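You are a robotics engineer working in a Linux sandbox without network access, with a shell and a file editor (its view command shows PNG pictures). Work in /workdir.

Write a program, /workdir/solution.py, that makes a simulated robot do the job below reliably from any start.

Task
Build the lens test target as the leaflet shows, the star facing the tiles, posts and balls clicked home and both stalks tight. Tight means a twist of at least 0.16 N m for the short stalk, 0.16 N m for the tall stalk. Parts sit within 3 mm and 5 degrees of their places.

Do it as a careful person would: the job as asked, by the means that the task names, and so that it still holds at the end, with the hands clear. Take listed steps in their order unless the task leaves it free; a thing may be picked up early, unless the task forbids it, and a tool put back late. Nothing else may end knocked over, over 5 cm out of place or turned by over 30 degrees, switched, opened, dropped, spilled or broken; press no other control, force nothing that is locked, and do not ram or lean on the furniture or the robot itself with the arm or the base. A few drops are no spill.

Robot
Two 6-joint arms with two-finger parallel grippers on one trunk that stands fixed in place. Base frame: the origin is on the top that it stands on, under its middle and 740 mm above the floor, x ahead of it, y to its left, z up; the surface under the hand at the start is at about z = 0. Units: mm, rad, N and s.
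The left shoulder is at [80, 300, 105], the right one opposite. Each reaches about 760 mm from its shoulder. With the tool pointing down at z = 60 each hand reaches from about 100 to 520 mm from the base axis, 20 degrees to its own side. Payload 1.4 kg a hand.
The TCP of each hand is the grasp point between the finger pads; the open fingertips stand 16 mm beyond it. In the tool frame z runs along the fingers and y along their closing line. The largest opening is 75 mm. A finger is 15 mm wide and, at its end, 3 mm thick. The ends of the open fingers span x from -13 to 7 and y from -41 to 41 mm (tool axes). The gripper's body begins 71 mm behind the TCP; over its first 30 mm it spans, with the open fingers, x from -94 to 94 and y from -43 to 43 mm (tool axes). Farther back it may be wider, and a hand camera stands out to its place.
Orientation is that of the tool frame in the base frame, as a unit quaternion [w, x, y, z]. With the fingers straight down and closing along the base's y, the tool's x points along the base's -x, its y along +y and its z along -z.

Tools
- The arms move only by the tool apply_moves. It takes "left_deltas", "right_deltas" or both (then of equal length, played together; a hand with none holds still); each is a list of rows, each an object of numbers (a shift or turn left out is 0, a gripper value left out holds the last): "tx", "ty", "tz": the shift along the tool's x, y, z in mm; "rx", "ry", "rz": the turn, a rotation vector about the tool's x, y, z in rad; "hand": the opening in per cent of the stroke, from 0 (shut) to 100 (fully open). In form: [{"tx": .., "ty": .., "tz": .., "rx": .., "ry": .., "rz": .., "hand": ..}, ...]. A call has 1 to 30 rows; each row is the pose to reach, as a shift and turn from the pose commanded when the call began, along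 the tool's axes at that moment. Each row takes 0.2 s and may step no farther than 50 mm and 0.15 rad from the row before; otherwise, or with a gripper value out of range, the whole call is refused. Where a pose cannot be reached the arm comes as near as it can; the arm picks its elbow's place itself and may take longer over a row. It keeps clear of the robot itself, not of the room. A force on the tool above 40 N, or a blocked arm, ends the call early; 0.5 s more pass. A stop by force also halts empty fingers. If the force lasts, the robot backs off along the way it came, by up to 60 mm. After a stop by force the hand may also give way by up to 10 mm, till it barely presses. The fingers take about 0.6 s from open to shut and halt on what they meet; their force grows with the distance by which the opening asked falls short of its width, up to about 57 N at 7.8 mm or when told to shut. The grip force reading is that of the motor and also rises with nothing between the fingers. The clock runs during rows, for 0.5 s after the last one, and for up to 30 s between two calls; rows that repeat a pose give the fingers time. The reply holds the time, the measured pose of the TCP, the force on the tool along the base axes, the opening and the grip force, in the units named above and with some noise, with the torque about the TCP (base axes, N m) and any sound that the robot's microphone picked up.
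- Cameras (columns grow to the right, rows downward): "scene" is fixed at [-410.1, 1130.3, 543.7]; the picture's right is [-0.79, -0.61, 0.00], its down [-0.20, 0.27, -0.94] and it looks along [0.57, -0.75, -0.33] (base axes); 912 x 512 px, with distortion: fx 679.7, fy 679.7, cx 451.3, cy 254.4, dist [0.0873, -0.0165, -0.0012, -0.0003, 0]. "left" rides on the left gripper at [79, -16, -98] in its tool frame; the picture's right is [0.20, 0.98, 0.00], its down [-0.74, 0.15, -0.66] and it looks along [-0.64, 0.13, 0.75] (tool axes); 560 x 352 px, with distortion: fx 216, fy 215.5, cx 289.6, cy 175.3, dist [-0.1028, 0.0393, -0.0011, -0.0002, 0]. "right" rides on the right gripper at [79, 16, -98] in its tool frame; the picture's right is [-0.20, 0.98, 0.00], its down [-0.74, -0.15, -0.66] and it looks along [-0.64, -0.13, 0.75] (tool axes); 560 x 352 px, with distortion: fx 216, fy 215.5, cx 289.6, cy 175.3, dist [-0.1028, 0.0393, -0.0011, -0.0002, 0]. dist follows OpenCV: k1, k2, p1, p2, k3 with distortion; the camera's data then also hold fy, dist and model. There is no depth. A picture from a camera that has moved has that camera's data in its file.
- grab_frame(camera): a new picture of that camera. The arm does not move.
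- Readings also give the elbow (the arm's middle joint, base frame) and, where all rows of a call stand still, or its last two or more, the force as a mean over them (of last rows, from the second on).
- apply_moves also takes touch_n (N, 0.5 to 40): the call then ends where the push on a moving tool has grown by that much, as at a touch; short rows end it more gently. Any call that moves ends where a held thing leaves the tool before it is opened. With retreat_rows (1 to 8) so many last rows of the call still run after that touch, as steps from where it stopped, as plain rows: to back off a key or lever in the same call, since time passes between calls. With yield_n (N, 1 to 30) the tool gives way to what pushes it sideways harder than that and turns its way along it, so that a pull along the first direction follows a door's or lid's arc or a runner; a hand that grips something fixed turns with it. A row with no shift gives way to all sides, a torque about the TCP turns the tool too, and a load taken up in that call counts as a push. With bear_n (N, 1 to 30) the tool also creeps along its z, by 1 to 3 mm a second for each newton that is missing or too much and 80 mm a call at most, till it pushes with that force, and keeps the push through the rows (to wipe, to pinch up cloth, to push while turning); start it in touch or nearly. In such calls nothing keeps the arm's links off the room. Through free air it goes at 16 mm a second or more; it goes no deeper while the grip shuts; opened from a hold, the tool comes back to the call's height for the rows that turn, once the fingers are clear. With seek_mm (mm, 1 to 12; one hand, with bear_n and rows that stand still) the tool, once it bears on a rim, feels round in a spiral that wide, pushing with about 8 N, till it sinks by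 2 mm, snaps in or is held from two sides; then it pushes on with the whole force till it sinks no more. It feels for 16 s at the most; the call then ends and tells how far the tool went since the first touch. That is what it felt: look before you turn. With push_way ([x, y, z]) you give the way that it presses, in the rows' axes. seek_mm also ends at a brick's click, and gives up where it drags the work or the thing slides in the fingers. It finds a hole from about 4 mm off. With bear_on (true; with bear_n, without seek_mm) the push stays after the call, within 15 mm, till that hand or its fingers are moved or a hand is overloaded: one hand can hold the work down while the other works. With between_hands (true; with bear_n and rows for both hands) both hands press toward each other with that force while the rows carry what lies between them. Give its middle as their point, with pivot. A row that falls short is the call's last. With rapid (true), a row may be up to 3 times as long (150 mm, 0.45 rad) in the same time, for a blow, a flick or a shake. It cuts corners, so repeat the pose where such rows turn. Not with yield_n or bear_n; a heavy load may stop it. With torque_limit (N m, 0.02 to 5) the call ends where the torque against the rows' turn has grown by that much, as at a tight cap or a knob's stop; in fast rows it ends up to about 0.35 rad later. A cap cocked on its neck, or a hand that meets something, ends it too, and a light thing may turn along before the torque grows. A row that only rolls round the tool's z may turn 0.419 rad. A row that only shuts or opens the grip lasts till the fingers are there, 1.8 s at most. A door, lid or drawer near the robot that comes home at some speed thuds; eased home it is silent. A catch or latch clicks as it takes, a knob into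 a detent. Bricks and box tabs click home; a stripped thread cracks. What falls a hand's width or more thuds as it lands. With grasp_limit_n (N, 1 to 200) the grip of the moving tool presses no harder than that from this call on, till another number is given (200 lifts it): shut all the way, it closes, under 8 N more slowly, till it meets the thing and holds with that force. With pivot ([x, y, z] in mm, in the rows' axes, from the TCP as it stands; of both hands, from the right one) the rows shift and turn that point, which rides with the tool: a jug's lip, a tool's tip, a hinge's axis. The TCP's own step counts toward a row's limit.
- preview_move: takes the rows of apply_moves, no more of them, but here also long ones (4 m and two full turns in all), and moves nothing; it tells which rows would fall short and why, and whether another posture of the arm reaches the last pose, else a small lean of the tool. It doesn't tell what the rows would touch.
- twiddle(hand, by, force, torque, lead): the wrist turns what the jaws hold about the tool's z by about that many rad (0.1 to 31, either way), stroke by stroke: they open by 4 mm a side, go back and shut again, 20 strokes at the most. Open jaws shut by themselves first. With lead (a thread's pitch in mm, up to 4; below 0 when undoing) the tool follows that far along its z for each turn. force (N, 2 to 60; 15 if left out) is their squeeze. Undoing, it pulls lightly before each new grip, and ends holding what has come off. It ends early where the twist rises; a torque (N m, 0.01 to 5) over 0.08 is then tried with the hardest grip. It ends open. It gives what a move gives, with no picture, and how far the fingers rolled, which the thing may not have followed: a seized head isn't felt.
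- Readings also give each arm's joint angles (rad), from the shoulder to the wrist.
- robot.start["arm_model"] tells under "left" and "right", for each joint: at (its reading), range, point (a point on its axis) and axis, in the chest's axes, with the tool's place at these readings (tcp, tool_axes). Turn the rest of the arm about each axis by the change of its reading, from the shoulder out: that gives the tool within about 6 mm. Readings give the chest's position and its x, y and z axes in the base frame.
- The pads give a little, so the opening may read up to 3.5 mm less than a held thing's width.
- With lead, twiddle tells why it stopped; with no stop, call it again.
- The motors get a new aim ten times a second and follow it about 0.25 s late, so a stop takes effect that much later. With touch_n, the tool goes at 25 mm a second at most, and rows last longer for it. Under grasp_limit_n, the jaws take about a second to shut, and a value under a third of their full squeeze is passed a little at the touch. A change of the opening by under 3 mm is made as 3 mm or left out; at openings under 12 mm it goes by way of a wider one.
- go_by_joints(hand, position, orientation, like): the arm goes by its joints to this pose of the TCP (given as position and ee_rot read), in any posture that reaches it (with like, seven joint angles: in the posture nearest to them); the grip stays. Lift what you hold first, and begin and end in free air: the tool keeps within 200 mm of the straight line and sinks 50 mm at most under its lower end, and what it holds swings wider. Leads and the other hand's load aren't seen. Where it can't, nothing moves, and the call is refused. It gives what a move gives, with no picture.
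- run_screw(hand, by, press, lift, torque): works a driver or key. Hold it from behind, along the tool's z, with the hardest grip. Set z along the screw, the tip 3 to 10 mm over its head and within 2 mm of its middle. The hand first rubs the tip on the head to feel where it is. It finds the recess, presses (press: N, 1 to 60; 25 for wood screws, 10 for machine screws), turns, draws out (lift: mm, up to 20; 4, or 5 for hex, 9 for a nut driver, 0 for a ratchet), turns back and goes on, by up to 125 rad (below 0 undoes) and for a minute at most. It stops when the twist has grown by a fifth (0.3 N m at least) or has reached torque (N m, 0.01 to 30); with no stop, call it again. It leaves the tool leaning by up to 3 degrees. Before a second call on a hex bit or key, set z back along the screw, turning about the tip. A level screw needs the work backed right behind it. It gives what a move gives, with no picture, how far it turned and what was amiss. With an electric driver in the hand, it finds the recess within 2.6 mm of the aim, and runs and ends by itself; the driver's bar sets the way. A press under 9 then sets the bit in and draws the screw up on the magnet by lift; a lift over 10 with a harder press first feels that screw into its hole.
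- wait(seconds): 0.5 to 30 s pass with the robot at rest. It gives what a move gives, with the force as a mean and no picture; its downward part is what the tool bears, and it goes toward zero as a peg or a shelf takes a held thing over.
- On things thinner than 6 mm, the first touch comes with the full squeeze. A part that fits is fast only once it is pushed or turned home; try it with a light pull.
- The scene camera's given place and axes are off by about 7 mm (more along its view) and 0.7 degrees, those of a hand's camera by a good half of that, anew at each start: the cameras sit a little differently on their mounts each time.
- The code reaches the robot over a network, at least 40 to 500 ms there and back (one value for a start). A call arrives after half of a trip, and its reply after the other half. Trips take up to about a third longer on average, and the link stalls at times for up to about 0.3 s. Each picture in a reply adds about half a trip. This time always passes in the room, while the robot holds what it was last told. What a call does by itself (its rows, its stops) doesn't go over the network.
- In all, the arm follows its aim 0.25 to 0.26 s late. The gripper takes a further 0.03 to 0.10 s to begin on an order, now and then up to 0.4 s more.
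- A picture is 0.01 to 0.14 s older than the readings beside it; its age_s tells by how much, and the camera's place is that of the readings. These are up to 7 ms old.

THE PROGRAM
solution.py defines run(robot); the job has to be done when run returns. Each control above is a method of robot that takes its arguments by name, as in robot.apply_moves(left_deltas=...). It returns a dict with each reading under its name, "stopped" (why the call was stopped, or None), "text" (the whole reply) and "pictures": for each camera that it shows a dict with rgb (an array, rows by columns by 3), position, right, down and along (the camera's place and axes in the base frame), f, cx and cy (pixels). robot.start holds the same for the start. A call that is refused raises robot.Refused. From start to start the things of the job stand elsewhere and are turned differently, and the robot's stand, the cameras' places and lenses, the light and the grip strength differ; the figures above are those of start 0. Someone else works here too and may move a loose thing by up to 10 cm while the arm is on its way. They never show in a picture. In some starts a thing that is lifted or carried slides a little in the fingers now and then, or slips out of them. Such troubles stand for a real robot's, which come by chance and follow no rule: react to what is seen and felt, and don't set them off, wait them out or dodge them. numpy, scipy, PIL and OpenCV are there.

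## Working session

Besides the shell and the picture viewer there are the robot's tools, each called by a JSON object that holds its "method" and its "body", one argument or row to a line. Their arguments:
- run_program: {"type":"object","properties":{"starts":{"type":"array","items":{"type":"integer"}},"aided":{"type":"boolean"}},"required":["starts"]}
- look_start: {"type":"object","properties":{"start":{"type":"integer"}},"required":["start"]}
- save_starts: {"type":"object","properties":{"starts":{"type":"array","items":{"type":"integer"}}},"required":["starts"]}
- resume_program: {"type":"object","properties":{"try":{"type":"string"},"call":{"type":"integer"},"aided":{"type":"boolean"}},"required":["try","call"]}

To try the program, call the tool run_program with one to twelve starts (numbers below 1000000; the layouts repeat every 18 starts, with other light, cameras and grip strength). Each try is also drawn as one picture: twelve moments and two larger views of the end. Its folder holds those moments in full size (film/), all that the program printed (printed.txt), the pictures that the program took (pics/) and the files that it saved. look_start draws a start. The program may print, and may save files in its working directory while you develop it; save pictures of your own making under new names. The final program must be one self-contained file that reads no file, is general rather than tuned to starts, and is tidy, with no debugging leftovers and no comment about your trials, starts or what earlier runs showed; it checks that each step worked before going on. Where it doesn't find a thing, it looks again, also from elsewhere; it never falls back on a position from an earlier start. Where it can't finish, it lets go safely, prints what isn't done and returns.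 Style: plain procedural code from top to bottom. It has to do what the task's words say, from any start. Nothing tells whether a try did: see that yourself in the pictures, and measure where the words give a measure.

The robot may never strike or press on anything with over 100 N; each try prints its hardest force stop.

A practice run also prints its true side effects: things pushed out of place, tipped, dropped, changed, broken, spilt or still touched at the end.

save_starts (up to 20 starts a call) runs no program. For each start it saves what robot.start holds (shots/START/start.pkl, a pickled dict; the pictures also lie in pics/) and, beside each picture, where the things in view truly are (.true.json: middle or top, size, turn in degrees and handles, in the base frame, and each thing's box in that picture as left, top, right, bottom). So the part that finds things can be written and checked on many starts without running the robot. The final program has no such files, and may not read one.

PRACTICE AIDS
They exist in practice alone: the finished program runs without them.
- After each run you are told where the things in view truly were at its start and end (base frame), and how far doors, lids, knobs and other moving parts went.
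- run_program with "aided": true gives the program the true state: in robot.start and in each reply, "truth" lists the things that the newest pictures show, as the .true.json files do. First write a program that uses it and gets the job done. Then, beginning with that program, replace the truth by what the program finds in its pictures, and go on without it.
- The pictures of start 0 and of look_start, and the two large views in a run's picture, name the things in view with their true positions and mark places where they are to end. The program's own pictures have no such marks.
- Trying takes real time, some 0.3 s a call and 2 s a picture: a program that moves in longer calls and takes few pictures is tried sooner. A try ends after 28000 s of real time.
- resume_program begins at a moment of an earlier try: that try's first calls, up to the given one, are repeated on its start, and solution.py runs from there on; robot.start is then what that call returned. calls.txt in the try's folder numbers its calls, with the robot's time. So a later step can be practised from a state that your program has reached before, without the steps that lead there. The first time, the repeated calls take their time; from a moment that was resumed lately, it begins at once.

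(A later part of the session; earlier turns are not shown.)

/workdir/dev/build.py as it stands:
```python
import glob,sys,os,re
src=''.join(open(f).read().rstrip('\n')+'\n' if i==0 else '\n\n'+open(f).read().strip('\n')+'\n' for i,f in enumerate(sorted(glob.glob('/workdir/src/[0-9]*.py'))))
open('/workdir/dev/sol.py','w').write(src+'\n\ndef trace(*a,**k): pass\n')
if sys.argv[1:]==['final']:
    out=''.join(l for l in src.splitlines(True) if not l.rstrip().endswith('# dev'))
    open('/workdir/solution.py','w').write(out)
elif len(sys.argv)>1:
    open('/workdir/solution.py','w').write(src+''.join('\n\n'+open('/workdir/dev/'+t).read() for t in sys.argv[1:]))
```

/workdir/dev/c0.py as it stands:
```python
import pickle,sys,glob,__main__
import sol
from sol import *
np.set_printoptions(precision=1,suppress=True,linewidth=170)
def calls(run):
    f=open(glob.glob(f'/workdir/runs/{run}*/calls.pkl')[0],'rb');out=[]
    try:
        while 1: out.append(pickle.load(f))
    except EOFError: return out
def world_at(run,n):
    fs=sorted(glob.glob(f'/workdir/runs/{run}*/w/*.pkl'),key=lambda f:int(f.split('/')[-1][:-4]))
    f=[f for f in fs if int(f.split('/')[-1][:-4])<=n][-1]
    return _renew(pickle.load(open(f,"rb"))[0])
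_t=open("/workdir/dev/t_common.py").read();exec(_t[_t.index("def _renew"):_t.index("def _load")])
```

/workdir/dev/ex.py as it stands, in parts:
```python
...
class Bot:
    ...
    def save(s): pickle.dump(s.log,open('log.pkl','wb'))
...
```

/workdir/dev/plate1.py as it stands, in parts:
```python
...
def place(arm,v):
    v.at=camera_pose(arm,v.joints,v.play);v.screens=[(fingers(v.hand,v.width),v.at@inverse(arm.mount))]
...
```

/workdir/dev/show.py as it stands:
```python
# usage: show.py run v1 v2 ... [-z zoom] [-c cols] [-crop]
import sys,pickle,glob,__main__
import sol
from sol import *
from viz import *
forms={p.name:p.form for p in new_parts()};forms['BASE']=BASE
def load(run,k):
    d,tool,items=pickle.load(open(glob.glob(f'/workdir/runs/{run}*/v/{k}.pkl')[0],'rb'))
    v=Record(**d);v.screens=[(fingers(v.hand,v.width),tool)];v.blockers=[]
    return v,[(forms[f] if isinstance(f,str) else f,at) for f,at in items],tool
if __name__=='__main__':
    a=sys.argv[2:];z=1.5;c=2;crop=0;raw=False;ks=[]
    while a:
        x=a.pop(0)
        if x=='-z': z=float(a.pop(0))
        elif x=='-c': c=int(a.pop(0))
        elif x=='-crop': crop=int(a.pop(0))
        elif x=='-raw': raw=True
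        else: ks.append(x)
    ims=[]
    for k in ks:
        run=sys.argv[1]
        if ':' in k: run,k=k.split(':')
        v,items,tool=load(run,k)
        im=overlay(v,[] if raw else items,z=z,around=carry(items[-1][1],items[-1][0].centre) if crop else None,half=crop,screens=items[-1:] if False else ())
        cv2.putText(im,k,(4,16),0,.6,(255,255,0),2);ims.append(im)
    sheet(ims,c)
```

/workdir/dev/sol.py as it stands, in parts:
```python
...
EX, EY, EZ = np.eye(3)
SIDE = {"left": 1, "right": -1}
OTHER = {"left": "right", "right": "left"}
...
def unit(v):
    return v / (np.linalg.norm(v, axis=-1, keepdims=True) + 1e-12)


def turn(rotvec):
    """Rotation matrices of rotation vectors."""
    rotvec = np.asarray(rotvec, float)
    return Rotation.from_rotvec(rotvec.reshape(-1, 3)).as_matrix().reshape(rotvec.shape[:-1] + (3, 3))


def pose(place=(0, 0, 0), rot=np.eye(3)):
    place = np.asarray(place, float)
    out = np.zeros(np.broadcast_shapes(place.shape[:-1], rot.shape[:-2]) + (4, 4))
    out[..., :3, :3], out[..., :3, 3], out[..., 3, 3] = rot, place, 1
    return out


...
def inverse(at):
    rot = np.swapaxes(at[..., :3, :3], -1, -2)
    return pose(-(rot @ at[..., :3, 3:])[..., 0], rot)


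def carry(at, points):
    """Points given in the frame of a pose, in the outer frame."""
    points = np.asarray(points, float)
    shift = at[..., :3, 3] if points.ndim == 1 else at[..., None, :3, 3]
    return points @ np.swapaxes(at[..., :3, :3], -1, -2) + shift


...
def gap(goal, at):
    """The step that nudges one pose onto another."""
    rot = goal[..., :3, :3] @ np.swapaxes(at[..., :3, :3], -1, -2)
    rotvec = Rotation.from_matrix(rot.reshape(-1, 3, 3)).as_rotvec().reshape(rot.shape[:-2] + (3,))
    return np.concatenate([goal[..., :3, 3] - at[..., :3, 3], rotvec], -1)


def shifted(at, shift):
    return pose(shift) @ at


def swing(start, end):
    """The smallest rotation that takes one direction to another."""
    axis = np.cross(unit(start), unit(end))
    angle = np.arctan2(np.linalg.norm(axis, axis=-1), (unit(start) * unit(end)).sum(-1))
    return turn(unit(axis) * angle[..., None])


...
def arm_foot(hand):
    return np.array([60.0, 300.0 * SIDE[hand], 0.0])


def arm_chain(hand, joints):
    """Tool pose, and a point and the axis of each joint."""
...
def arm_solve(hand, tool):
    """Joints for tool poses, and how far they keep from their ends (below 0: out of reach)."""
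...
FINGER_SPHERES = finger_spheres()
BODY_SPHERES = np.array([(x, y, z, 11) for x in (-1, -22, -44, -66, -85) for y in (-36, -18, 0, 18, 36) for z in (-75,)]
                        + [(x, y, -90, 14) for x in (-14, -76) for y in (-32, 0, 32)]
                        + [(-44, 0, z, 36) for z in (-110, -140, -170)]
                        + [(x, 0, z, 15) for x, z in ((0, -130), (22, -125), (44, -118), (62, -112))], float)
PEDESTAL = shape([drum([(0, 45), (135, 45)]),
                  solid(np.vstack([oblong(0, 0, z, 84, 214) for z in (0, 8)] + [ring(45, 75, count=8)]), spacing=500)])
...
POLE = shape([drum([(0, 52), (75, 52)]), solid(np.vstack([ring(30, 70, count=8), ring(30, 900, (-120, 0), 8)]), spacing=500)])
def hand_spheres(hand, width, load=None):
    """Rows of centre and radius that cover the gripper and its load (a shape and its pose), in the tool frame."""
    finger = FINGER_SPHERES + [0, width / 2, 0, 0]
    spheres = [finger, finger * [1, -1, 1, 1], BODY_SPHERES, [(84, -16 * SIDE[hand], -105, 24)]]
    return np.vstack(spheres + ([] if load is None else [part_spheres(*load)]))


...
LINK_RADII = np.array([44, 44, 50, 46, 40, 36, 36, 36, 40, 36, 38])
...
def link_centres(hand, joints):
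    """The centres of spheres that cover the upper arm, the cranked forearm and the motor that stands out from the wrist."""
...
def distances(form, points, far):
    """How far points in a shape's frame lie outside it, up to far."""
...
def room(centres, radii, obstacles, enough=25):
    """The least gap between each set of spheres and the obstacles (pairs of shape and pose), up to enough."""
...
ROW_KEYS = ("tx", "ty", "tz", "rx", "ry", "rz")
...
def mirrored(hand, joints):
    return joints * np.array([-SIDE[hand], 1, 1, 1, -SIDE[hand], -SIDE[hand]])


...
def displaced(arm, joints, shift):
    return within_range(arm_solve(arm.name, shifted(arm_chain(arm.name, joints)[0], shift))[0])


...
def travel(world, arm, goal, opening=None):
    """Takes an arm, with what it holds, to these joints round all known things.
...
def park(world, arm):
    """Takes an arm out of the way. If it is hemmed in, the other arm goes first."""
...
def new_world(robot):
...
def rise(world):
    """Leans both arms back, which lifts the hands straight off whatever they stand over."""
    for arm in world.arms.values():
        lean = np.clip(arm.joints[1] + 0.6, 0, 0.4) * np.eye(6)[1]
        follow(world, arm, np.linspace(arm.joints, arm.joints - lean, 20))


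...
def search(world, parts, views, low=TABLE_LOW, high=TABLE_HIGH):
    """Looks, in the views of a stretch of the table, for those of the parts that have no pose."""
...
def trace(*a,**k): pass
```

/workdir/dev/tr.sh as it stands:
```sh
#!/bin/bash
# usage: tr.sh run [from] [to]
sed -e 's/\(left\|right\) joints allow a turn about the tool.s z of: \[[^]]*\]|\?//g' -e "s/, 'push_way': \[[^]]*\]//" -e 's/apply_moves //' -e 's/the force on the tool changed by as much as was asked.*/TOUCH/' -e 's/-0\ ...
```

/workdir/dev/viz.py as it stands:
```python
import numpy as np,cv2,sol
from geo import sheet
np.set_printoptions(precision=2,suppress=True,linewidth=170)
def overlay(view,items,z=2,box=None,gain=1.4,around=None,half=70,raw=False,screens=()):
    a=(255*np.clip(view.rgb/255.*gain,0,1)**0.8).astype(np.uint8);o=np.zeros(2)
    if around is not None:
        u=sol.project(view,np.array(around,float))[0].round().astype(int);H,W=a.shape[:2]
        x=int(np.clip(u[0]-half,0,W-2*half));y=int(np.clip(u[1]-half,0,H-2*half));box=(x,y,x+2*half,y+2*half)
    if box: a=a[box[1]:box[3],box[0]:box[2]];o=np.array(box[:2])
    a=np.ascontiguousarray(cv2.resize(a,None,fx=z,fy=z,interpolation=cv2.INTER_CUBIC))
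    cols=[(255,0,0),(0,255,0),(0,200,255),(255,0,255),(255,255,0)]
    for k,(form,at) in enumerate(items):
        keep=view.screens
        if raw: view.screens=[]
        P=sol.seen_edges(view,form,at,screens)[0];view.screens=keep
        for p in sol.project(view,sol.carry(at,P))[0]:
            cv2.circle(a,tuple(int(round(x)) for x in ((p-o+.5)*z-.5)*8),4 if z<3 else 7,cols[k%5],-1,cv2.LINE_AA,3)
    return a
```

```bash
cd /workdir/dev; cat > t_prev.py <<'E'
def run(robot):
    import time,re,pickle
    w=new_world(robot);rise(w);rng=np.random.default_rng(5);out=[]
    def gaps(hand,j,wd):
        tool=arm_chain(hand,j)[0];h=hand_spheres(hand,wd)
        return np.minimum(room(carry(tool,h[:,:3]),h[:,3],w.trunk,90),room(link_centres(hand,j)[...,3:,:],LINK_RADII[3:],w.trunk,90))
    for hand,N in (('right',2200),('left',500)):
        arm=w.arms[hand];park(w,w.arms[OTHER[hand]]);travel(w,arm,mirrored(hand,np.array([0.6,-0.2,1.6,1.2,0,0])))
        t0=arm_chain(hand,arm.joints)[0];got=0
        while got<N:
            n=4000;place=rng.uniform((-30,-480,10),(230,380,260),(n,3))*[1,-SIDE[hand],1];place[:,2]=np.where(rng.random(n)<.6,rng.uniform(10,90,n),place[:,2])
            z=unit(rng.normal(size=(n,3))*.55-EZ);rot=swing(EZ,z)@turn(rng.uniform(-np.pi,np.pi,(n,1))*EZ)
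            T=pose(place,rot);J,m=arm_solve(hand,T);wd=rng.choice([13,40,60,75])
            k=np.flatnonzero(m>.1);g=gaps(hand,J[k],wd);k=k[(g>38)&(g<60)]
            for i in k[:25]:
                ways=unit(rng.normal(size=(12,3)));ends=shifted(T[i],ways*60);je,me=arm_solve(hand,ends)
                ge=np.where(me>.03,gaps(hand,je,wd),99)
                if ge.min()>12: continue
                line=shifted(T[i],ways[ge.argmin()]*np.arange(0,63,3)[:,None])
                up=displaced(arm,J[i],120*EZ+40*EX)
                path=np.vstack([np.linspace(arm.joints,up,7)[1:],np.linspace(up,J[i],3)[1:2]])
                tools=np.concatenate([arm_chain(hand,path)[0],line])
                rows=[dict(zip(ROW_KEYS,s.tolist()),hand=100*wd/75) for s in gap(inverse(t0)@tools,np.eye(4))]
                try: r=robot.preview_move(**{hand+'_deltas':rows})
                except robot.Refused as e: continue
                out.append((hand,wd,tools,r['text']));got+=1
    pickle.dump(out,open('prev.pkl','wb'))
E
python3 build.py t_prev.py
```

```text
(no output)
```

{"method": "run_program", "body": {
  "starts": [44],
  "aided": true
}}

```text
start 44: the program ran to its end; ended at 988 s after 2730 calls; force stops 0; side effects: none; picture: runs/036_start44/film.png
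truly, at the start (base frame, mm): target base middle [330.0, -20.0, 24.0], turned -90.0 degrees; white tile middle [373.0, 383.0, 17.0], turned -55.0 degrees; grey tile middle [175.0, 256.0, 17.0], turned -117.0 degrees; black tile middle [474.0, 227.0, 14.0], turned -62.0 degrees; teal tile middle [381.0, 323.0, 17.0], turned -163.0 degrees; purple tile middle [393.0, 178.0, 17.0], turned 19.0 degrees; yellow tile middle [133.0, 304.0, 13.0], turned 98.0 degrees; red tile middle [286.0, 196.0, 17.0], turned 133.0 degrees; green tile middle [310.0, 377.0, 17.0], turned -118.0 degrees; star chart middle [432.0, -290.0, 59.0], turned -90.0 degrees; orange rail middle [132.0, -5.0, 13.0], turned 51.0 degrees; focus ramp middle [288.0, -420.0, 42.0], turned -143.0 degrees; grooved post middle [370.0, -220.0, 74.0], turned -90.0 degrees; grooved post middle [370.0, -285.0, 74.0], turned -90.0 degrees; short stalk middle [295.0, -220.0, 35.0], turned -90.0 degrees; mirror ball middle [172.0, -200.0, 25.0], turned -80.0 degrees
truly, at the end (base frame, mm): target base middle [330.0, -20.0, 24.0], turned -90.0 degrees; white tile middle [373.0, 383.0, 17.0], turned -55.0 degrees; grey tile middle [175.0, 256.0, 17.0], turned -117.0 degrees; black tile middle [474.0, 227.0, 14.0], turned -62.0 degrees; teal tile middle [381.0, 323.0, 17.0], turned -163.0 degrees; purple tile middle [393.0, 178.0, 17.0], turned 19.0 degrees; yellow tile middle [133.0, 304.0, 13.0], turned 98.0 degrees; red tile middle [286.0, 196.0, 17.0], turned 133.0 degrees; green tile middle [310.0, 377.0, 17.0], turned -118.0 degrees; blue tile middle [218.0, 165.0, 17.0], turned 122.0 degrees; orange rail middle [132.0, -5.0, 13.0], turned 51.0 degrees; focus ramp middle [288.0, -420.0, 42.0], turned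 -143.0 degrees; grooved post middle [370.0, -285.0, 74.0], turned -90.0 degrees; short stalk middle [295.0, -220.0, 35.0], turned -90.0 degrees; mirror ball middle [172.0, -200.0, 25.0], turned -80.0 degrees; tall stalk middle [266.0, -330.0, 18.0], turned -159.0 degrees
```

```bash
cd /workdir/dev; cat > pv.py <<'E'
from c0 import *
import re,collections
D=pickle.load(open('/workdir/runs/036_start44/prev.pkl','rb'))
S=[];cnt=collections.Counter()
for hand,wd,tools,text in D:
    m=re.search(r'short: row (\d+).*?\(row \d+: (.*?); short by ([\d.]+) mm and ([\d.]+) rad',text)
    if not m: cnt['free']+=1;S.append((hand,wd,tools[7:],None));continue
    k=int(m[1])-1;cnt[m[2][:40],k>7]+=1
    if 'body' in m[2] and k>7: S.append((hand,wd,tools[7:],k-7,float(m[3])))
trunk=[(POLE,np.eye(4))]+[(PEDESTAL,pose(arm_foot(h))) for h in SIDE]
if __name__=='__main__':
  print(cnt);print(D[3][3]);print(D[4][3])
  st=collections.defaultdict(list)
  for hand,wd,tools,k,*sh in S:
    if k is None: continue
    tool=tools[k];j=arm_solve(hand,tool)[0];h=hand_spheres(hand,wd)
    P=np.vstack([np.c_[carry(tool,h[:,:3]),h[:,3]],np.c_[link_centres(hand,j),LINK_RADII][3:]])
    G=np.array([distances(f,carry(inverse(at),P[:,:3]),200)-P[:,3] for f,at in trunk]);t,i=np.unravel_index(G.argmin(),G.shape)
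    nf=2*len(FINGER_SPHERES)
    name='finger' if i<nf else 'body' if i<len(h)-1 else 'cam' if i==len(h)-1 else 'link%d'%(i-len(h)+3)
    st[('pole','ped','ped')[t],name].append(G.min())
  for k,v in sorted(st.items()): print(k,len(v),np.percentile(v,[0,10,50,90,100]))
  print(np.percentile([s[4] for s in S if s[3] is not None],[0,10,50,90,100]))
E
python3 pv.py
```

```text
Counter({("the arm would meet the robot's body", True): 1192, 'free': 1185, ('the arm would meet the other arm', False): 113, ('joint 4 at its end (1 is at the shoulder', False): 101, ('the arm would meet the other arm', True): 74, ("the arm would meet the robot's body", False): 30, ('joint 6 at its end (1 is at the shoulder', False): 26, ('joint 4, 6 at its end (1 is at the shoul', False): 3})
every row is in reach
right hand would fall short: row 6, 7, 8, 9, 10, 11, 12, 13, 14, 15, 16, 17, 18, 19, 20, 21, 22, 23, 24, 25, 26, 27, 28 (row 6: joint 4 at its end (1 is at the shoulder); short by 44.0 mm and 4.014 rad; no clear posture reaches the last pose from here; it does with the tool turned by [0.157, 0.175, 0.105] rad about the base axes)
('ped', 'body') 117 [-12.4   5.9  23.9  35.1  48.9]
('ped', 'cam') 279 [-12.9  -2.    5.9  20.6  38.8]
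('ped', 'finger') 662 [-12.1   2.3  16.1  31.   51. ]
('ped', 'link10') 4 [21.5 21.6 23.3 27.8 29. ]
('pole', 'body') 24 [-9.6 -7.8 -1.8  7.4 16.8]
('pole', 'cam') 8 [-16.8 -13.6  -8.5   2.6  13.8]
('pole', 'finger') 86 [-10.4  -6.4   0.8  12.9  45.5]
('pole', 'link10') 12 [-17.4 -16.4   1.8  34.2  43.5]
[3. 3. 4. 6. 7.]
```

```bash
cd /workdir/dev; cat > pv2.py <<'E'
from pv import *
import cv2
B=[]
for hand,wd,tools,k,*sh in S:
    if k is None: continue
    way=unit(tools[1,:3,3]-tools[0,:3,3]);B.append((hand,wd,shifted(tools[k],-way*(sh[0]-.7))))
if __name__=='__main__':
    im=np.full((1000,1300,3),255,np.uint8)
    for hand,wd,t in B:
        p=t[:3,3]*[1,-SIDE[hand],1]
        col={13:(255,0,0),40:(0,160,0),60:(0,160,255),75:(0,0,255)}[wd]
        if p[2]<70: cv2.circle(im,(int(p[1]*1.3+680),int(400-p[0]*1.3)),2,col,-1)
        if abs(p[0]-60)<40: cv2.circle(im,(int(p[1]*1.3+680),int(950-p[2]*1.3)),2,col,-1)
    for y in (-300,300):
        cv2.rectangle(im,(int((y-107)*1.3+680),int(400-102*1.3)),(int((y+107)*1.3+680),int(400-18*1.3)),(0,0,0),1)
        cv2.rectangle(im,(int((y-45)*1.3+680),950),(int((y+45)*1.3+680),int(950-135*1.3)),(0,0,0),1)
        cv2.rectangle(im,(int((y-107)*1.3+680),950),(int((y+107)*1.3+680),int(950-8*1.3)),(0,0,0),1)
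    cv2.circle(im,(680,400),int(52*1.3),(0,0,0),1)
    cv2.imwrite('/tmp/a.png',im)
E
python3 pv2.py
```

```text
(no output)
```

View /tmp/a.png

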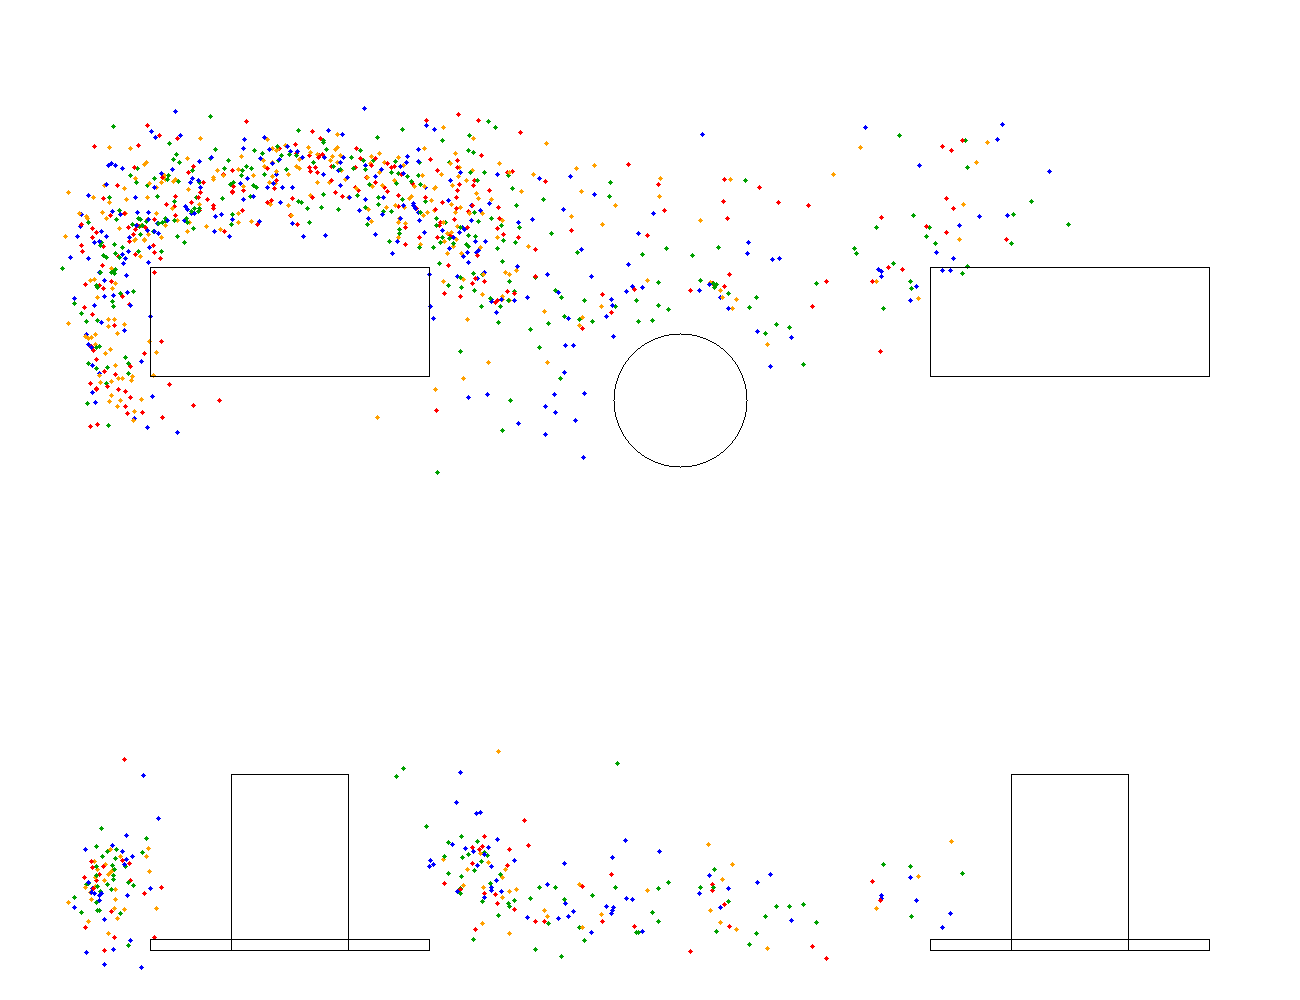

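```bash
cd /workdir/dev; export OMP_NUM_THREADS=1; cat > pv3.py <<'E'
from pv2 import *
from scipy.optimize import least_squares
M=np.diag([1,-1,1,1.])
def mir(hand,t): return t if hand=='right' else M@t@M
TB=np.array([mir(h,t) for h,w,t in B]);WB=np.array([w for h,w,t in B])
TF=np.array([mir(s[0],s[2][-1] if s[3] is None else s[2][max(0,s[3]-5)]) for s in S])
def boxd(p,lo,hi):
    q=np.maximum(lo-p,p-hi);return np.linalg.norm(np.maximum(q,0),axis=-1)+np.minimum(q.max(-1),0)
def body(P,b):
    p=np.stack([P[...,0]-60,np.abs(P[...,1])-300,P[...,2]],-1)
    d1=boxd(p,np.array([-b[0],-b[1],b[2]]),np.array([b[3],b[1],b[4]]))
    d2=np.linalg.norm(p-np.clip(p[...,2],b[5],b[6])[...,None]*EZ,axis=-1)-b[7]
    d3=np.linalg.norm(P-np.clip(P[...,2],0,b[8])[...,None]*EZ,axis=-1)-b[9]
    a=np.array([b[10],0,70]);u=unit(np.array([b[11],0,1]));r=P-a
    d4=np.linalg.norm(r-(r@u).clip(0)[...,None]*u,axis=-1)-b[12]
    return np.stack([d1,d2,d3,d4],-1)
def allg(x,T):
    h=x[13:].reshape(-1,4);return body(carry(T,h[:,:3]),x[:13])-h[:,3,None]
def g(x,T): return allg(x,T).min((1,2))
def res(x): return np.r_[g(x,TB),np.minimum(g(x,TF),0),(x-x0)*.01]
if __name__=='__main__':
    b=[42,107,0,42,60,0,120,50,60,45,0,-.14,30]
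    h=[(0,y,8,15) for y in (-10,10)]+[(x,y,-35,15) for x in (0,-40) for y in (-30,30)]+[(x,y,-75,15) for x in (0,-85) for y in (-36,36)]+[(84,16,-105,24),(-44,0,-140,36),(-44,0,-180,36),(50,0,-115,20)]
    x0=np.r_[b,np.ravel(h)].astype(float);x=x0
    for f in (8,3,1.5):
        x=least_squares(res,x,loss='soft_l1',f_scale=f,max_nfev=40).x
        r=g(x,TB);print(np.percentile(r,[0,2,10,50,90,98,100]),np.percentile(g(x,TF),[0,1,5]))
    print(x[:13]);G=allg(x,TB);w=G.reshape(len(G),-1).argmin(1)
    for i,row in enumerate(x[13:].reshape(-1,4)): print(row,[(w==i*4+k).sum() for k in range(4)])
    for wd in (13,40,60,75): print(wd,np.percentile(r[WB==wd],[10,50,90]))
    np.save('/tmp/x.npy',x)
E
timeout 550 python3 pv3.py
```

```text
[-16.   -7.3  -4.    0.5   5.   11.4  31.8] [-36.2  -7.8  -1.6]
[-16.4  -7.3  -3.9   0.5   4.9  11.8  32.5] [-36.2  -7.7  -1.4]
[-16.5  -7.4  -3.9   0.5   4.9  12.   32.8] [-36.2  -7.7  -1.4]
[ 14.8  82.   61.5  10.   36.  105.3 105.   30.5  34.9  17.3  13.7  -0.4 -12.7]
[  1.2 -36.1   7.1  41.7] [np.int64(80), np.int64(2), np.int64(10), np.int64(2)]
[-1.2 35.8  5.1 42.7] [np.int64(119), np.int64(3), np.int64(37), np.int64(4)]
[  0.1 -38.3 -20.8  45.1] [np.int64(43), np.int64(16), np.int64(2), np.int64(0)]
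[ -1.   40.8 -22.3  44.6] [np.int64(42), np.int64(14), np.int64(6), np.int64(0)]
[-39.2 -46.6 -28.4  39.5] [np.int64(21), np.int64(3), np.int64(1), np.int64(0)]
[-36.1  47.  -22.   38.6] [np.int64(28), np.int64(3), np.int64(11), np.int64(0)]
[ -4.4 -50.5 -60.1  49.7] [np.int64(45), np.int64(108), np.int64(1), np.int64(0)]
[ -2.   49.8 -57.8  48.5] [np.int64(30), np.int64(99), np.int64(1), np.int64(1)]
[-75.7 -51.3 -63.3  49.8] [np.int64(16), np.int64(38), np.int64(4), np.int64(1)]
[-75.4  48.6 -62.9  52.6] [np.int64(43), np.int64(58), np.int64(19), np.int64(13)]
[ 98.2  22.9 -70.4  26. ] [np.int64(7), np.int64(101), np.int64(0), np.int64(0)]
[ -44.    0. -140.   36.] [np.int64(0), np.int64(0), np.int64(0), np.int64(0)]
[ -93.8    6.6 -145.8   56.6] [np.int64(1), np.int64(0), np.int64(2), np.int64(3)]
[  88.8   18.6 -112.2   45.4] [np.int64(41), np.int64(107), np.int64(5), np.int64(1)]
13 [-4.4  0.1  5.8]
40 [-3.7  0.8  5.4]
60 [-3.9  0.3  4.2]
75 [-3.4  0.9  4.7]
```

```bash
cd /workdir/dev; export OMP_NUM_THREADS=1; cat > pv4.py <<'E'
from pv3 import *
H=hand_spheres('right',75)
def pts(T):
    j=arm_solve('right',T)[0]
    return np.concatenate([carry(T,H[:,:3]),link_centres('right',j)[:,8:]],1)
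R=np.r_[H[:,3],LINK_RADII[8:]];PB,PF=pts(TB),pts(TF)
def seg(P,a,b):
    u=b-a;t=((P-a)@u/(u@u+1e-9)).clip(0,1);return np.linalg.norm(P-a-t[...,None]*u,axis=-1)
def allg(b,P):
    p=np.stack([P[...,0]-60,np.abs(P[...,1])-300,P[...,2]],-1);A=np.array
    d1=seg(p,A([b[0],-b[1],b[2]]),A([b[0],b[1],b[2]]))-b[3]
    d2=seg(p,A([b[4],0,b[5]]),A([b[4],0,b[6]]))-b[7]
    d3=seg(P,A([0,0,0.]),A([0,0,b[8]]))-b[9]
    d4=seg(P,A([b[10],0,70]),A([b[11],0,900]))-b[12]
    RR=R.copy();RR[len(H)-1]+=b[13];RR[len(H):]+=b[14];RR[len(H)-1-len(BODY_SPHERES):len(H)-1]+=b[15]
    return np.stack([d1,d2,d3,d4],-1)-RR[:,None]
def g(x,P): return allg(x,P).min((1,2))
def res(x): return np.r_[g(x,PB),np.minimum(g(x,PF),0),(x-x0)*.01]
if __name__=='__main__':
    x0=np.array([0,82,49,50,0,90,105,70,40,55,0,-120,30,0,0,0.]);x=x0
    for f in (6,2):
        x=least_squares(res,x,loss='soft_l1',f_scale=f,max_nfev=25).x
        r=g(x,PB);print(np.percentile(r,[0,2,10,50,90,98,100]),np.percentile(g(x,PF),[0,1,5]))
    print(x);G=allg(x,PB);w=G.reshape(len(G),-1).argmin(1);i,k=w//4,w%4
    for kk in range(4):
        for nm,lo,hi in (('tip',0,0),('finger',0,2*len(FINGER_SPHERES)),('body',2*len(FINGER_SPHERES),len(H)-1),('cam',len(H)-1,len(H)),('link',len(H),999)):
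            m=(k==kk)&(i>=lo)&(i<hi)
            if m.any(): print(kk,nm,m.sum(),np.percentile(r[m],[2,10,50,90,98]))
    for q in np.argsort(-r)[:12]: print(r[q].round(),k[q],i[q],TB[q,:3,3],PB[q,i[q]],PB[q,-1],PB[q,len(H)-1])
    np.save('/tmp/x4.npy',x)
E
timeout 550 python3 pv4.py
```

```text
[-18.4 -10.1  -4.9   0.6   7.3  15.7  33.1] [-21.4  -7.9  -2.7]
[-19.  -10.1  -4.7   0.7   7.7  16.5  32.5] [-21.8  -7.7  -2.6]
[  -0.4   73.3   38.2   40.     0.3  103.2  109.7   60.8   35.2   50.    13.1 -296.    20.1   -6.9   -6.5   -6.4]
0 finger 479 [-9.4 -4.3  0.8  5.8 14.9]
0 body 3 [-10.7  -9.4  -2.6   4.1   5.4]
0 cam 46 [-17.5 -12.7  -3.2   3.5   5.8]
0 link 1 [13.8 13.8 13.8 13.8 13.8]
1 finger 329 [-7.9 -4.1 -0.   4.5 10.2]
1 body 6 [-12.5 -10.7  -3.    3.3   4.8]
1 cam 203 [-8.1 -5.1  2.6 13.8 21.3]
2 finger 89 [-5.6 -3.2  0.5  6.3  9.3]
2 body 6 [ 3.1  4.7  9.7 16.5 16.8]
2 cam 6 [0.  0.6 5.1 8.1 8.2]
3 finger 17 [-5.5 -3.1  0.4 11.1 11.9]
3 body 3 [ 9.2  9.5 10.9 13.4 13.9]
3 cam 1 [4. 4. 4. 4. 4.]
3 link 3 [-0.9 -0.2  3.4  5.9  6.4]
33.0 0 1 [  74.8 -168.5  136.3] [  59.9 -190.5  102.3] [ -69.9 -136.9  263.3] [  62.9 -274.7  219.5]
30.0 1 206 [  97.3 -217.7  133.7] [  44.  -311.1  216.1] [ 135.5 -170.5  319.1] [  44.  -311.1  216.1]
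29.0 1 5 [ 134.5 -370.7   70.3] [ 133.1 -329.8   58.2] [ 306.6 -387.1  160.6] [ 123.6 -325.4  197.4]
27.0 1 206 [ 153.8 -314.1   55.3] [ 128.1 -313.7  188.3] [ 318.5 -349.4  153.5] [ 128.1 -313.7  188.3]
26.0 1 4 [ 152.3 -288.6  120.7] [ 135.6 -255.   110.8] [ 239.2 -258.2  292.7] [  60.6 -297.3  220. ]
25.0 1 206 [ 167.4 -366.3   23.3] [ 159.7 -290.3  135.1] [ 291.1 -216.1    9.2] [ 159.7 -290.3  135.1]
24.0 0 0 [  62.3 -400.9  101.1] [  97.9 -385.4   89.6] [  70.2 -518.6  256.2] [  56.4 -326.9  214.4]
24.0 1 206 [ 178.3 -417.6   47.2] [ 150.1 -329.9  146.5] [ 328.9 -296.3   72.7] [ 150.1 -329.9  146.5]
22.0 0 167 [128.3 -98.5  18.3] [ 114.2 -205.3   68.5] [ 272.9 -203.2   32. ] [245.3 -77.2  83.2]
22.0 0 0 [ 134.7 -240.    66.4] [ 111.4 -207.    68.6] [ 310.8 -219.1  147.4] [ 126.7 -265.4  199.2]
21.0 1 206 [ 206.5 -282.6   22.2] [ 145.8 -348.3  123.8] [ 222.4 -474.3   -5.1] [ 145.8 -348.3  123.8]
21.0 1 206 [ 155.  -352.3   28.2] [ 150.7 -267.3  133.6] [ 316.4 -243.7   35.6] [ 150.7 -267.3  133.6]
```

```bash
cd /workdir/dev; W=150 ./tr.sh 034_start44 176 179; python3 show.py 034_start44 20 21 23 25 -z 3 -crop 70 -c 4
```

```text
176 over [1.8 -0.4 0.5 -0.2 -0.7 0.4] F [-1.1 3.1 -0.9] -> 0.52
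179 base 0.65 315 [0.4 -0.4 -0.1 0 -0.1 0.1] <v24>
179 seated yellow tile 0.80 30 free 0.96 <v25>
179 miss yellow tile [-1.3 0.4 4.2 1.3 9.4 0.3]
179 == saved purple tile
179 PLAN purple tile left 0.27 direct [0 2.9 25.2] [0.0 -0.2 -1.0]
```

View /tmp/a.png

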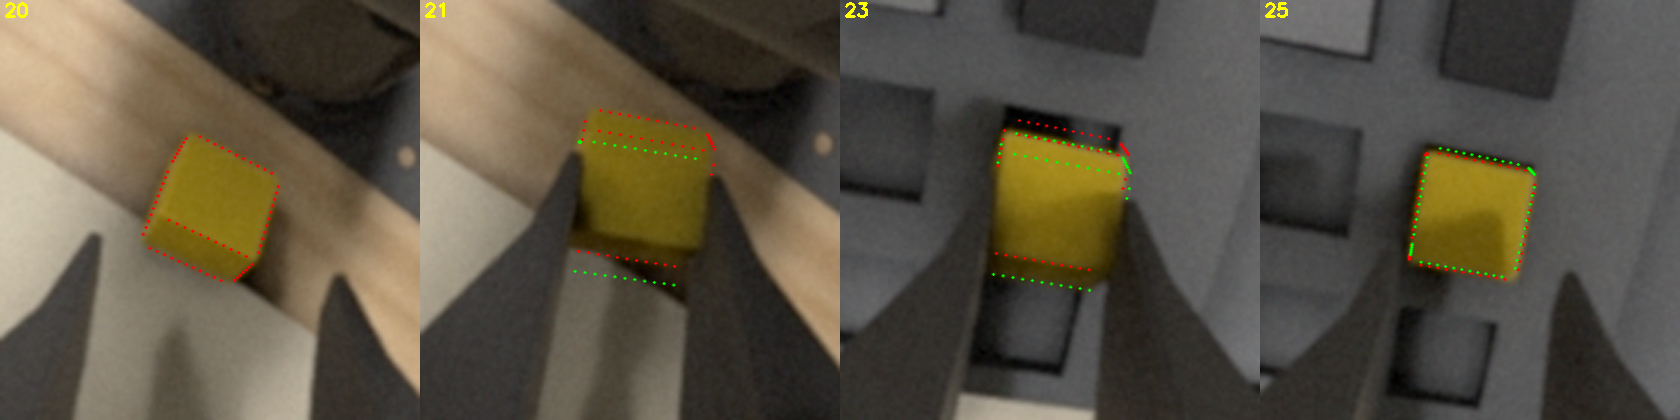

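```bash
cd /workdir/dev; W=150 ./tr.sh 034_start51 147 318 | grep -v "creep\|settle\|get clear\|base 0" | head -50; grep -h "^[0-9]* found yellow" ../runs/034_start51/trace.txt; cat > sh.py <<'E'
import glob,re,numpy as np,collections
rows=[]
for f in sorted(glob.glob('/workdir/runs/0[23]*/trace.txt')):
    L=open(f).read().split('\n');run=f.split('/')[-2]
    if run<'028': continue
    for i,l in enumerate(L[:-1]):
        m=re.match(r'(\d+) seated (.*?) ([\d.]+) (\d+) free ([\d.]+)',l)
        if m and ' miss ' in L[i+1]:
            v=np.array(L[i+1].split('[')[1].strip(']').split(),float)
            rows.append((run,int(m[1]),m[2],float(m[3]),int(m[4]),float(m[5]),v))
print(len(rows))
for r in rows:
    near=np.linalg.norm(r[6][:3])<3 and np.linalg.norm(r[6][3:])<5
    if not near and r[5]>r[3]+0.04: print(*r,'ACC' if r[3]>.48 and r[3]>.75*r[5] else 'rej')
print(sum(not(np.linalg.norm(r[6][:3])<3 and np.linalg.norm(r[6][3:])<5) for r in rows))
E
python3 sh.py
```

```text
147 seated white tile 0.90 41 free 0.90 <v18>
147 miss white tile [0.4 -0.4 -0.1 -0.6 0.7 -0.2]
147 == saved yellow tile
147 PLAN yellow tile left 3.21 direct [1.1 4.2 24.9] [-0.1 -0.3 -1.0]
149 spot yellow tile 0.62 0.84 [1.4 -1.8 -0.1 -0.9 0.7 -2.5] <v19>
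153    > {'touch_n': 12} F [-0.5 -0.8 2.3] w 50.00 
157 in hand 0.30 49 [-0.5 -0.3 -0.3 0 -0.1 -0.1] free 0.45 [0.6 -1.0 -0.7 -3.5 -6.5 -0.7] <v20>
157 SLID
159 in hand 0.52 53 [-0.1 0 0.1 0 0 -0.2] free 0.60 [-0.6 -0.2 2.0 0.8 -1.6 -1.0] <v22>
164 over [0.5 0 1.0 0 -0.2 0.2] F [3.4 -2.9 3.6] -> 1.42
165 over [0.3 -0.4 0.7 -0.1 -0.4 0.1] F [5.9 -5.3 8.2] -> 2.41
165 over [0.3 -0.4 0.7 -0.1 -0.4 0.1] F [5.9 -5.3 8.2] -> 2.41
166 over [0.4 -0.6 1.9 -0.1 -0.2 0.1] F [-4.9 3.4 -1.7] -> 1.87
169 seated yellow tile 0.60 41 free 0.92 <v24>
169 miss yellow tile [0.1 0.7 4.1 14.0 -0.4 0.2]
177 seated yellow tile 0.55 223 free 0.86 <v29>
177 miss yellow tile [0.3 0.6 3.4 14.9 -0.7 1.6]
186 seated yellow tile 0.60 169 free 0.89 <v34>
186 miss yellow tile [0.3 0.7 3.5 14.6 0.1 1.4]
186 TROUBLE yellow tile the yellow tile does not sit in its place
186 == saved yellow tile
196 FIND yellow tile 0 4 False
235 FIND yellow tile 1 17 False
247 FIND yellow tile 2 4 False
285 FIND yellow tile 3 17 False
296 plate yellow tile 0.76 0.92 [348.5 41.7 24.8]
296 PLAN yellow tile right 1.08 direct [0 -2.9 25.2] [0.0 0.2 -1.0]
301 spot yellow tile 0.55 0.91 [0.4 -0.8 0.1 1.1 0 -0.9] <v35>
303    > {'touch_n': 12} F [1.6 -0.7 1.7] w 44.10 
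306 in hand 0.75 46 [0.0 0.3 -0.1 0.6 0 -0.1] free 0.83 [0.2 1.5 -0.5 2.1 0 -0.2] <v36>
308 in hand 0.93 47 [0.2 -0.1 -0.2 -0.2 -0.6 0] free 0.98 [1.2 -0.2 -0.9 -0.1 -1.5 0.2] <v38>
313 over [-0.6 -0.2 1.0 0.1 -0.2 -0.1] F [2.0 3.3 3.5] -> 1.50
314 over [-0.4 -0.1 0.7 0.1 -0.2 -0.1] F [1.1 0.3 4.0] -> 1.38
314 over [-0.4 -0.1 0.7 0.1 -0.2 -0.1] F [1.1 0.3 4.0] -> 1.38
315 over [0 0.4 1.6 0.1 -0.2 -0.1] F [-5.7 -7.2 -1.9] -> 1.56
318 seated yellow tile 0.94 41 free 0.98 <v40>
318 miss yellow tile [1.3 0.1 -0.7 -0.8 -1.9 -0.6]
318 == saved purple tile
318 PLAN purple tile left 0.11 direct [-1.0 0 25.5] [0.0 0 -1.0]
52 found yellow tile 0.74 [186.7 341.5 7.6]
196 found yellow tile 0.00 0.00
235 found yellow tile 0.00 0.00
247 found yellow tile 0.00 0.00
285 found yellow tile 0.00 0.00
703
030_start30 123 grey tile 0.54 37 0.63 [-1.3  4.  11.7  2.6 -4.4  3.3] ACC
030_start30 253 green tile 0.78 41 0.84 [-1.3  3.5  5.7  2.6 -4.8  0.7] ACC
030_start31 137 grey tile 0.6 41 0.66 [  0.6   4.8  12.2 -13.9   3.2  -1.4] ACC
032_start37 120 grey tile 0.49 41 0.64 [ -1.6   2.9   8.8 -13.5  -4.7   2.3] ACC
032_start37 276 red tile 0.91 41 0.97 [-0.9  2.6  4.6  1.8 -4.   1.6] ACC
032_start39 669 tall stalk 0.54 125 0.59 [-1.2  2.4 -3.7 -0.5 -0.2  0. ] ACC
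032_start40 304 red tile 0.92 41 0.98 [ 0.3 -3.5 -0.9 -1.2  0.2 -0.1] ACC
033_start42 121 grey tile 0.65 41 0.76 [ -1.3   2.5   8.1 -11.9  -0.4   0.3] ACC
034_start44 139 grey tile 0.57 41 0.64 [ -1.6   3.6  10.7 -14.2  -0.8   0.2] ACC
034_start44 179 yellow tile 0.8 30 0.96 [-1.3  0.4  4.2  1.3  9.4  0.3] ACC
034_start45 122 grey tile 0.64 41 0.75 [ -1.4   2.2   7.4 -11.7  -0.1  -0.1] ACC
034_start49 127 grey tile 0.65 41 0.82 [ -1.1   2.    8.3 -13.8  -0.9   0.7] ACC
034_start51 169 yellow tile 0.6 41 0.92 [ 0.1  0.7  4.1 14.  -0.4  0.2] rej
034_start51 177 yellow tile 0.55 223 0.86 [ 0.3  0.6  3.4 14.9 -0.7  1.6] rej
034_start51 186 yellow tile 0.6 169 0.89 [ 0.3  0.7  3.5 14.6  0.1  1.4] rej
034_start51 341 purple tile 0.76 41 0.84 [-0.9  3.5  5.9  3.  -3.8  1.4] ACC
034_start53 130 grey tile 0.82 48 0.88 [-0.8  4.4  7.3  3.7 -1.6  0.7] ACC
034_start54 103 black tile 0.48 52 0.59 [-0.6  3.1  4.1  2.6 -0.4  0.4] rej
034_start58 276 green tile 0.88 41 0.93 [-4.6 -1.3  6.9  0.4  2.9  0.2] ACC
59
```

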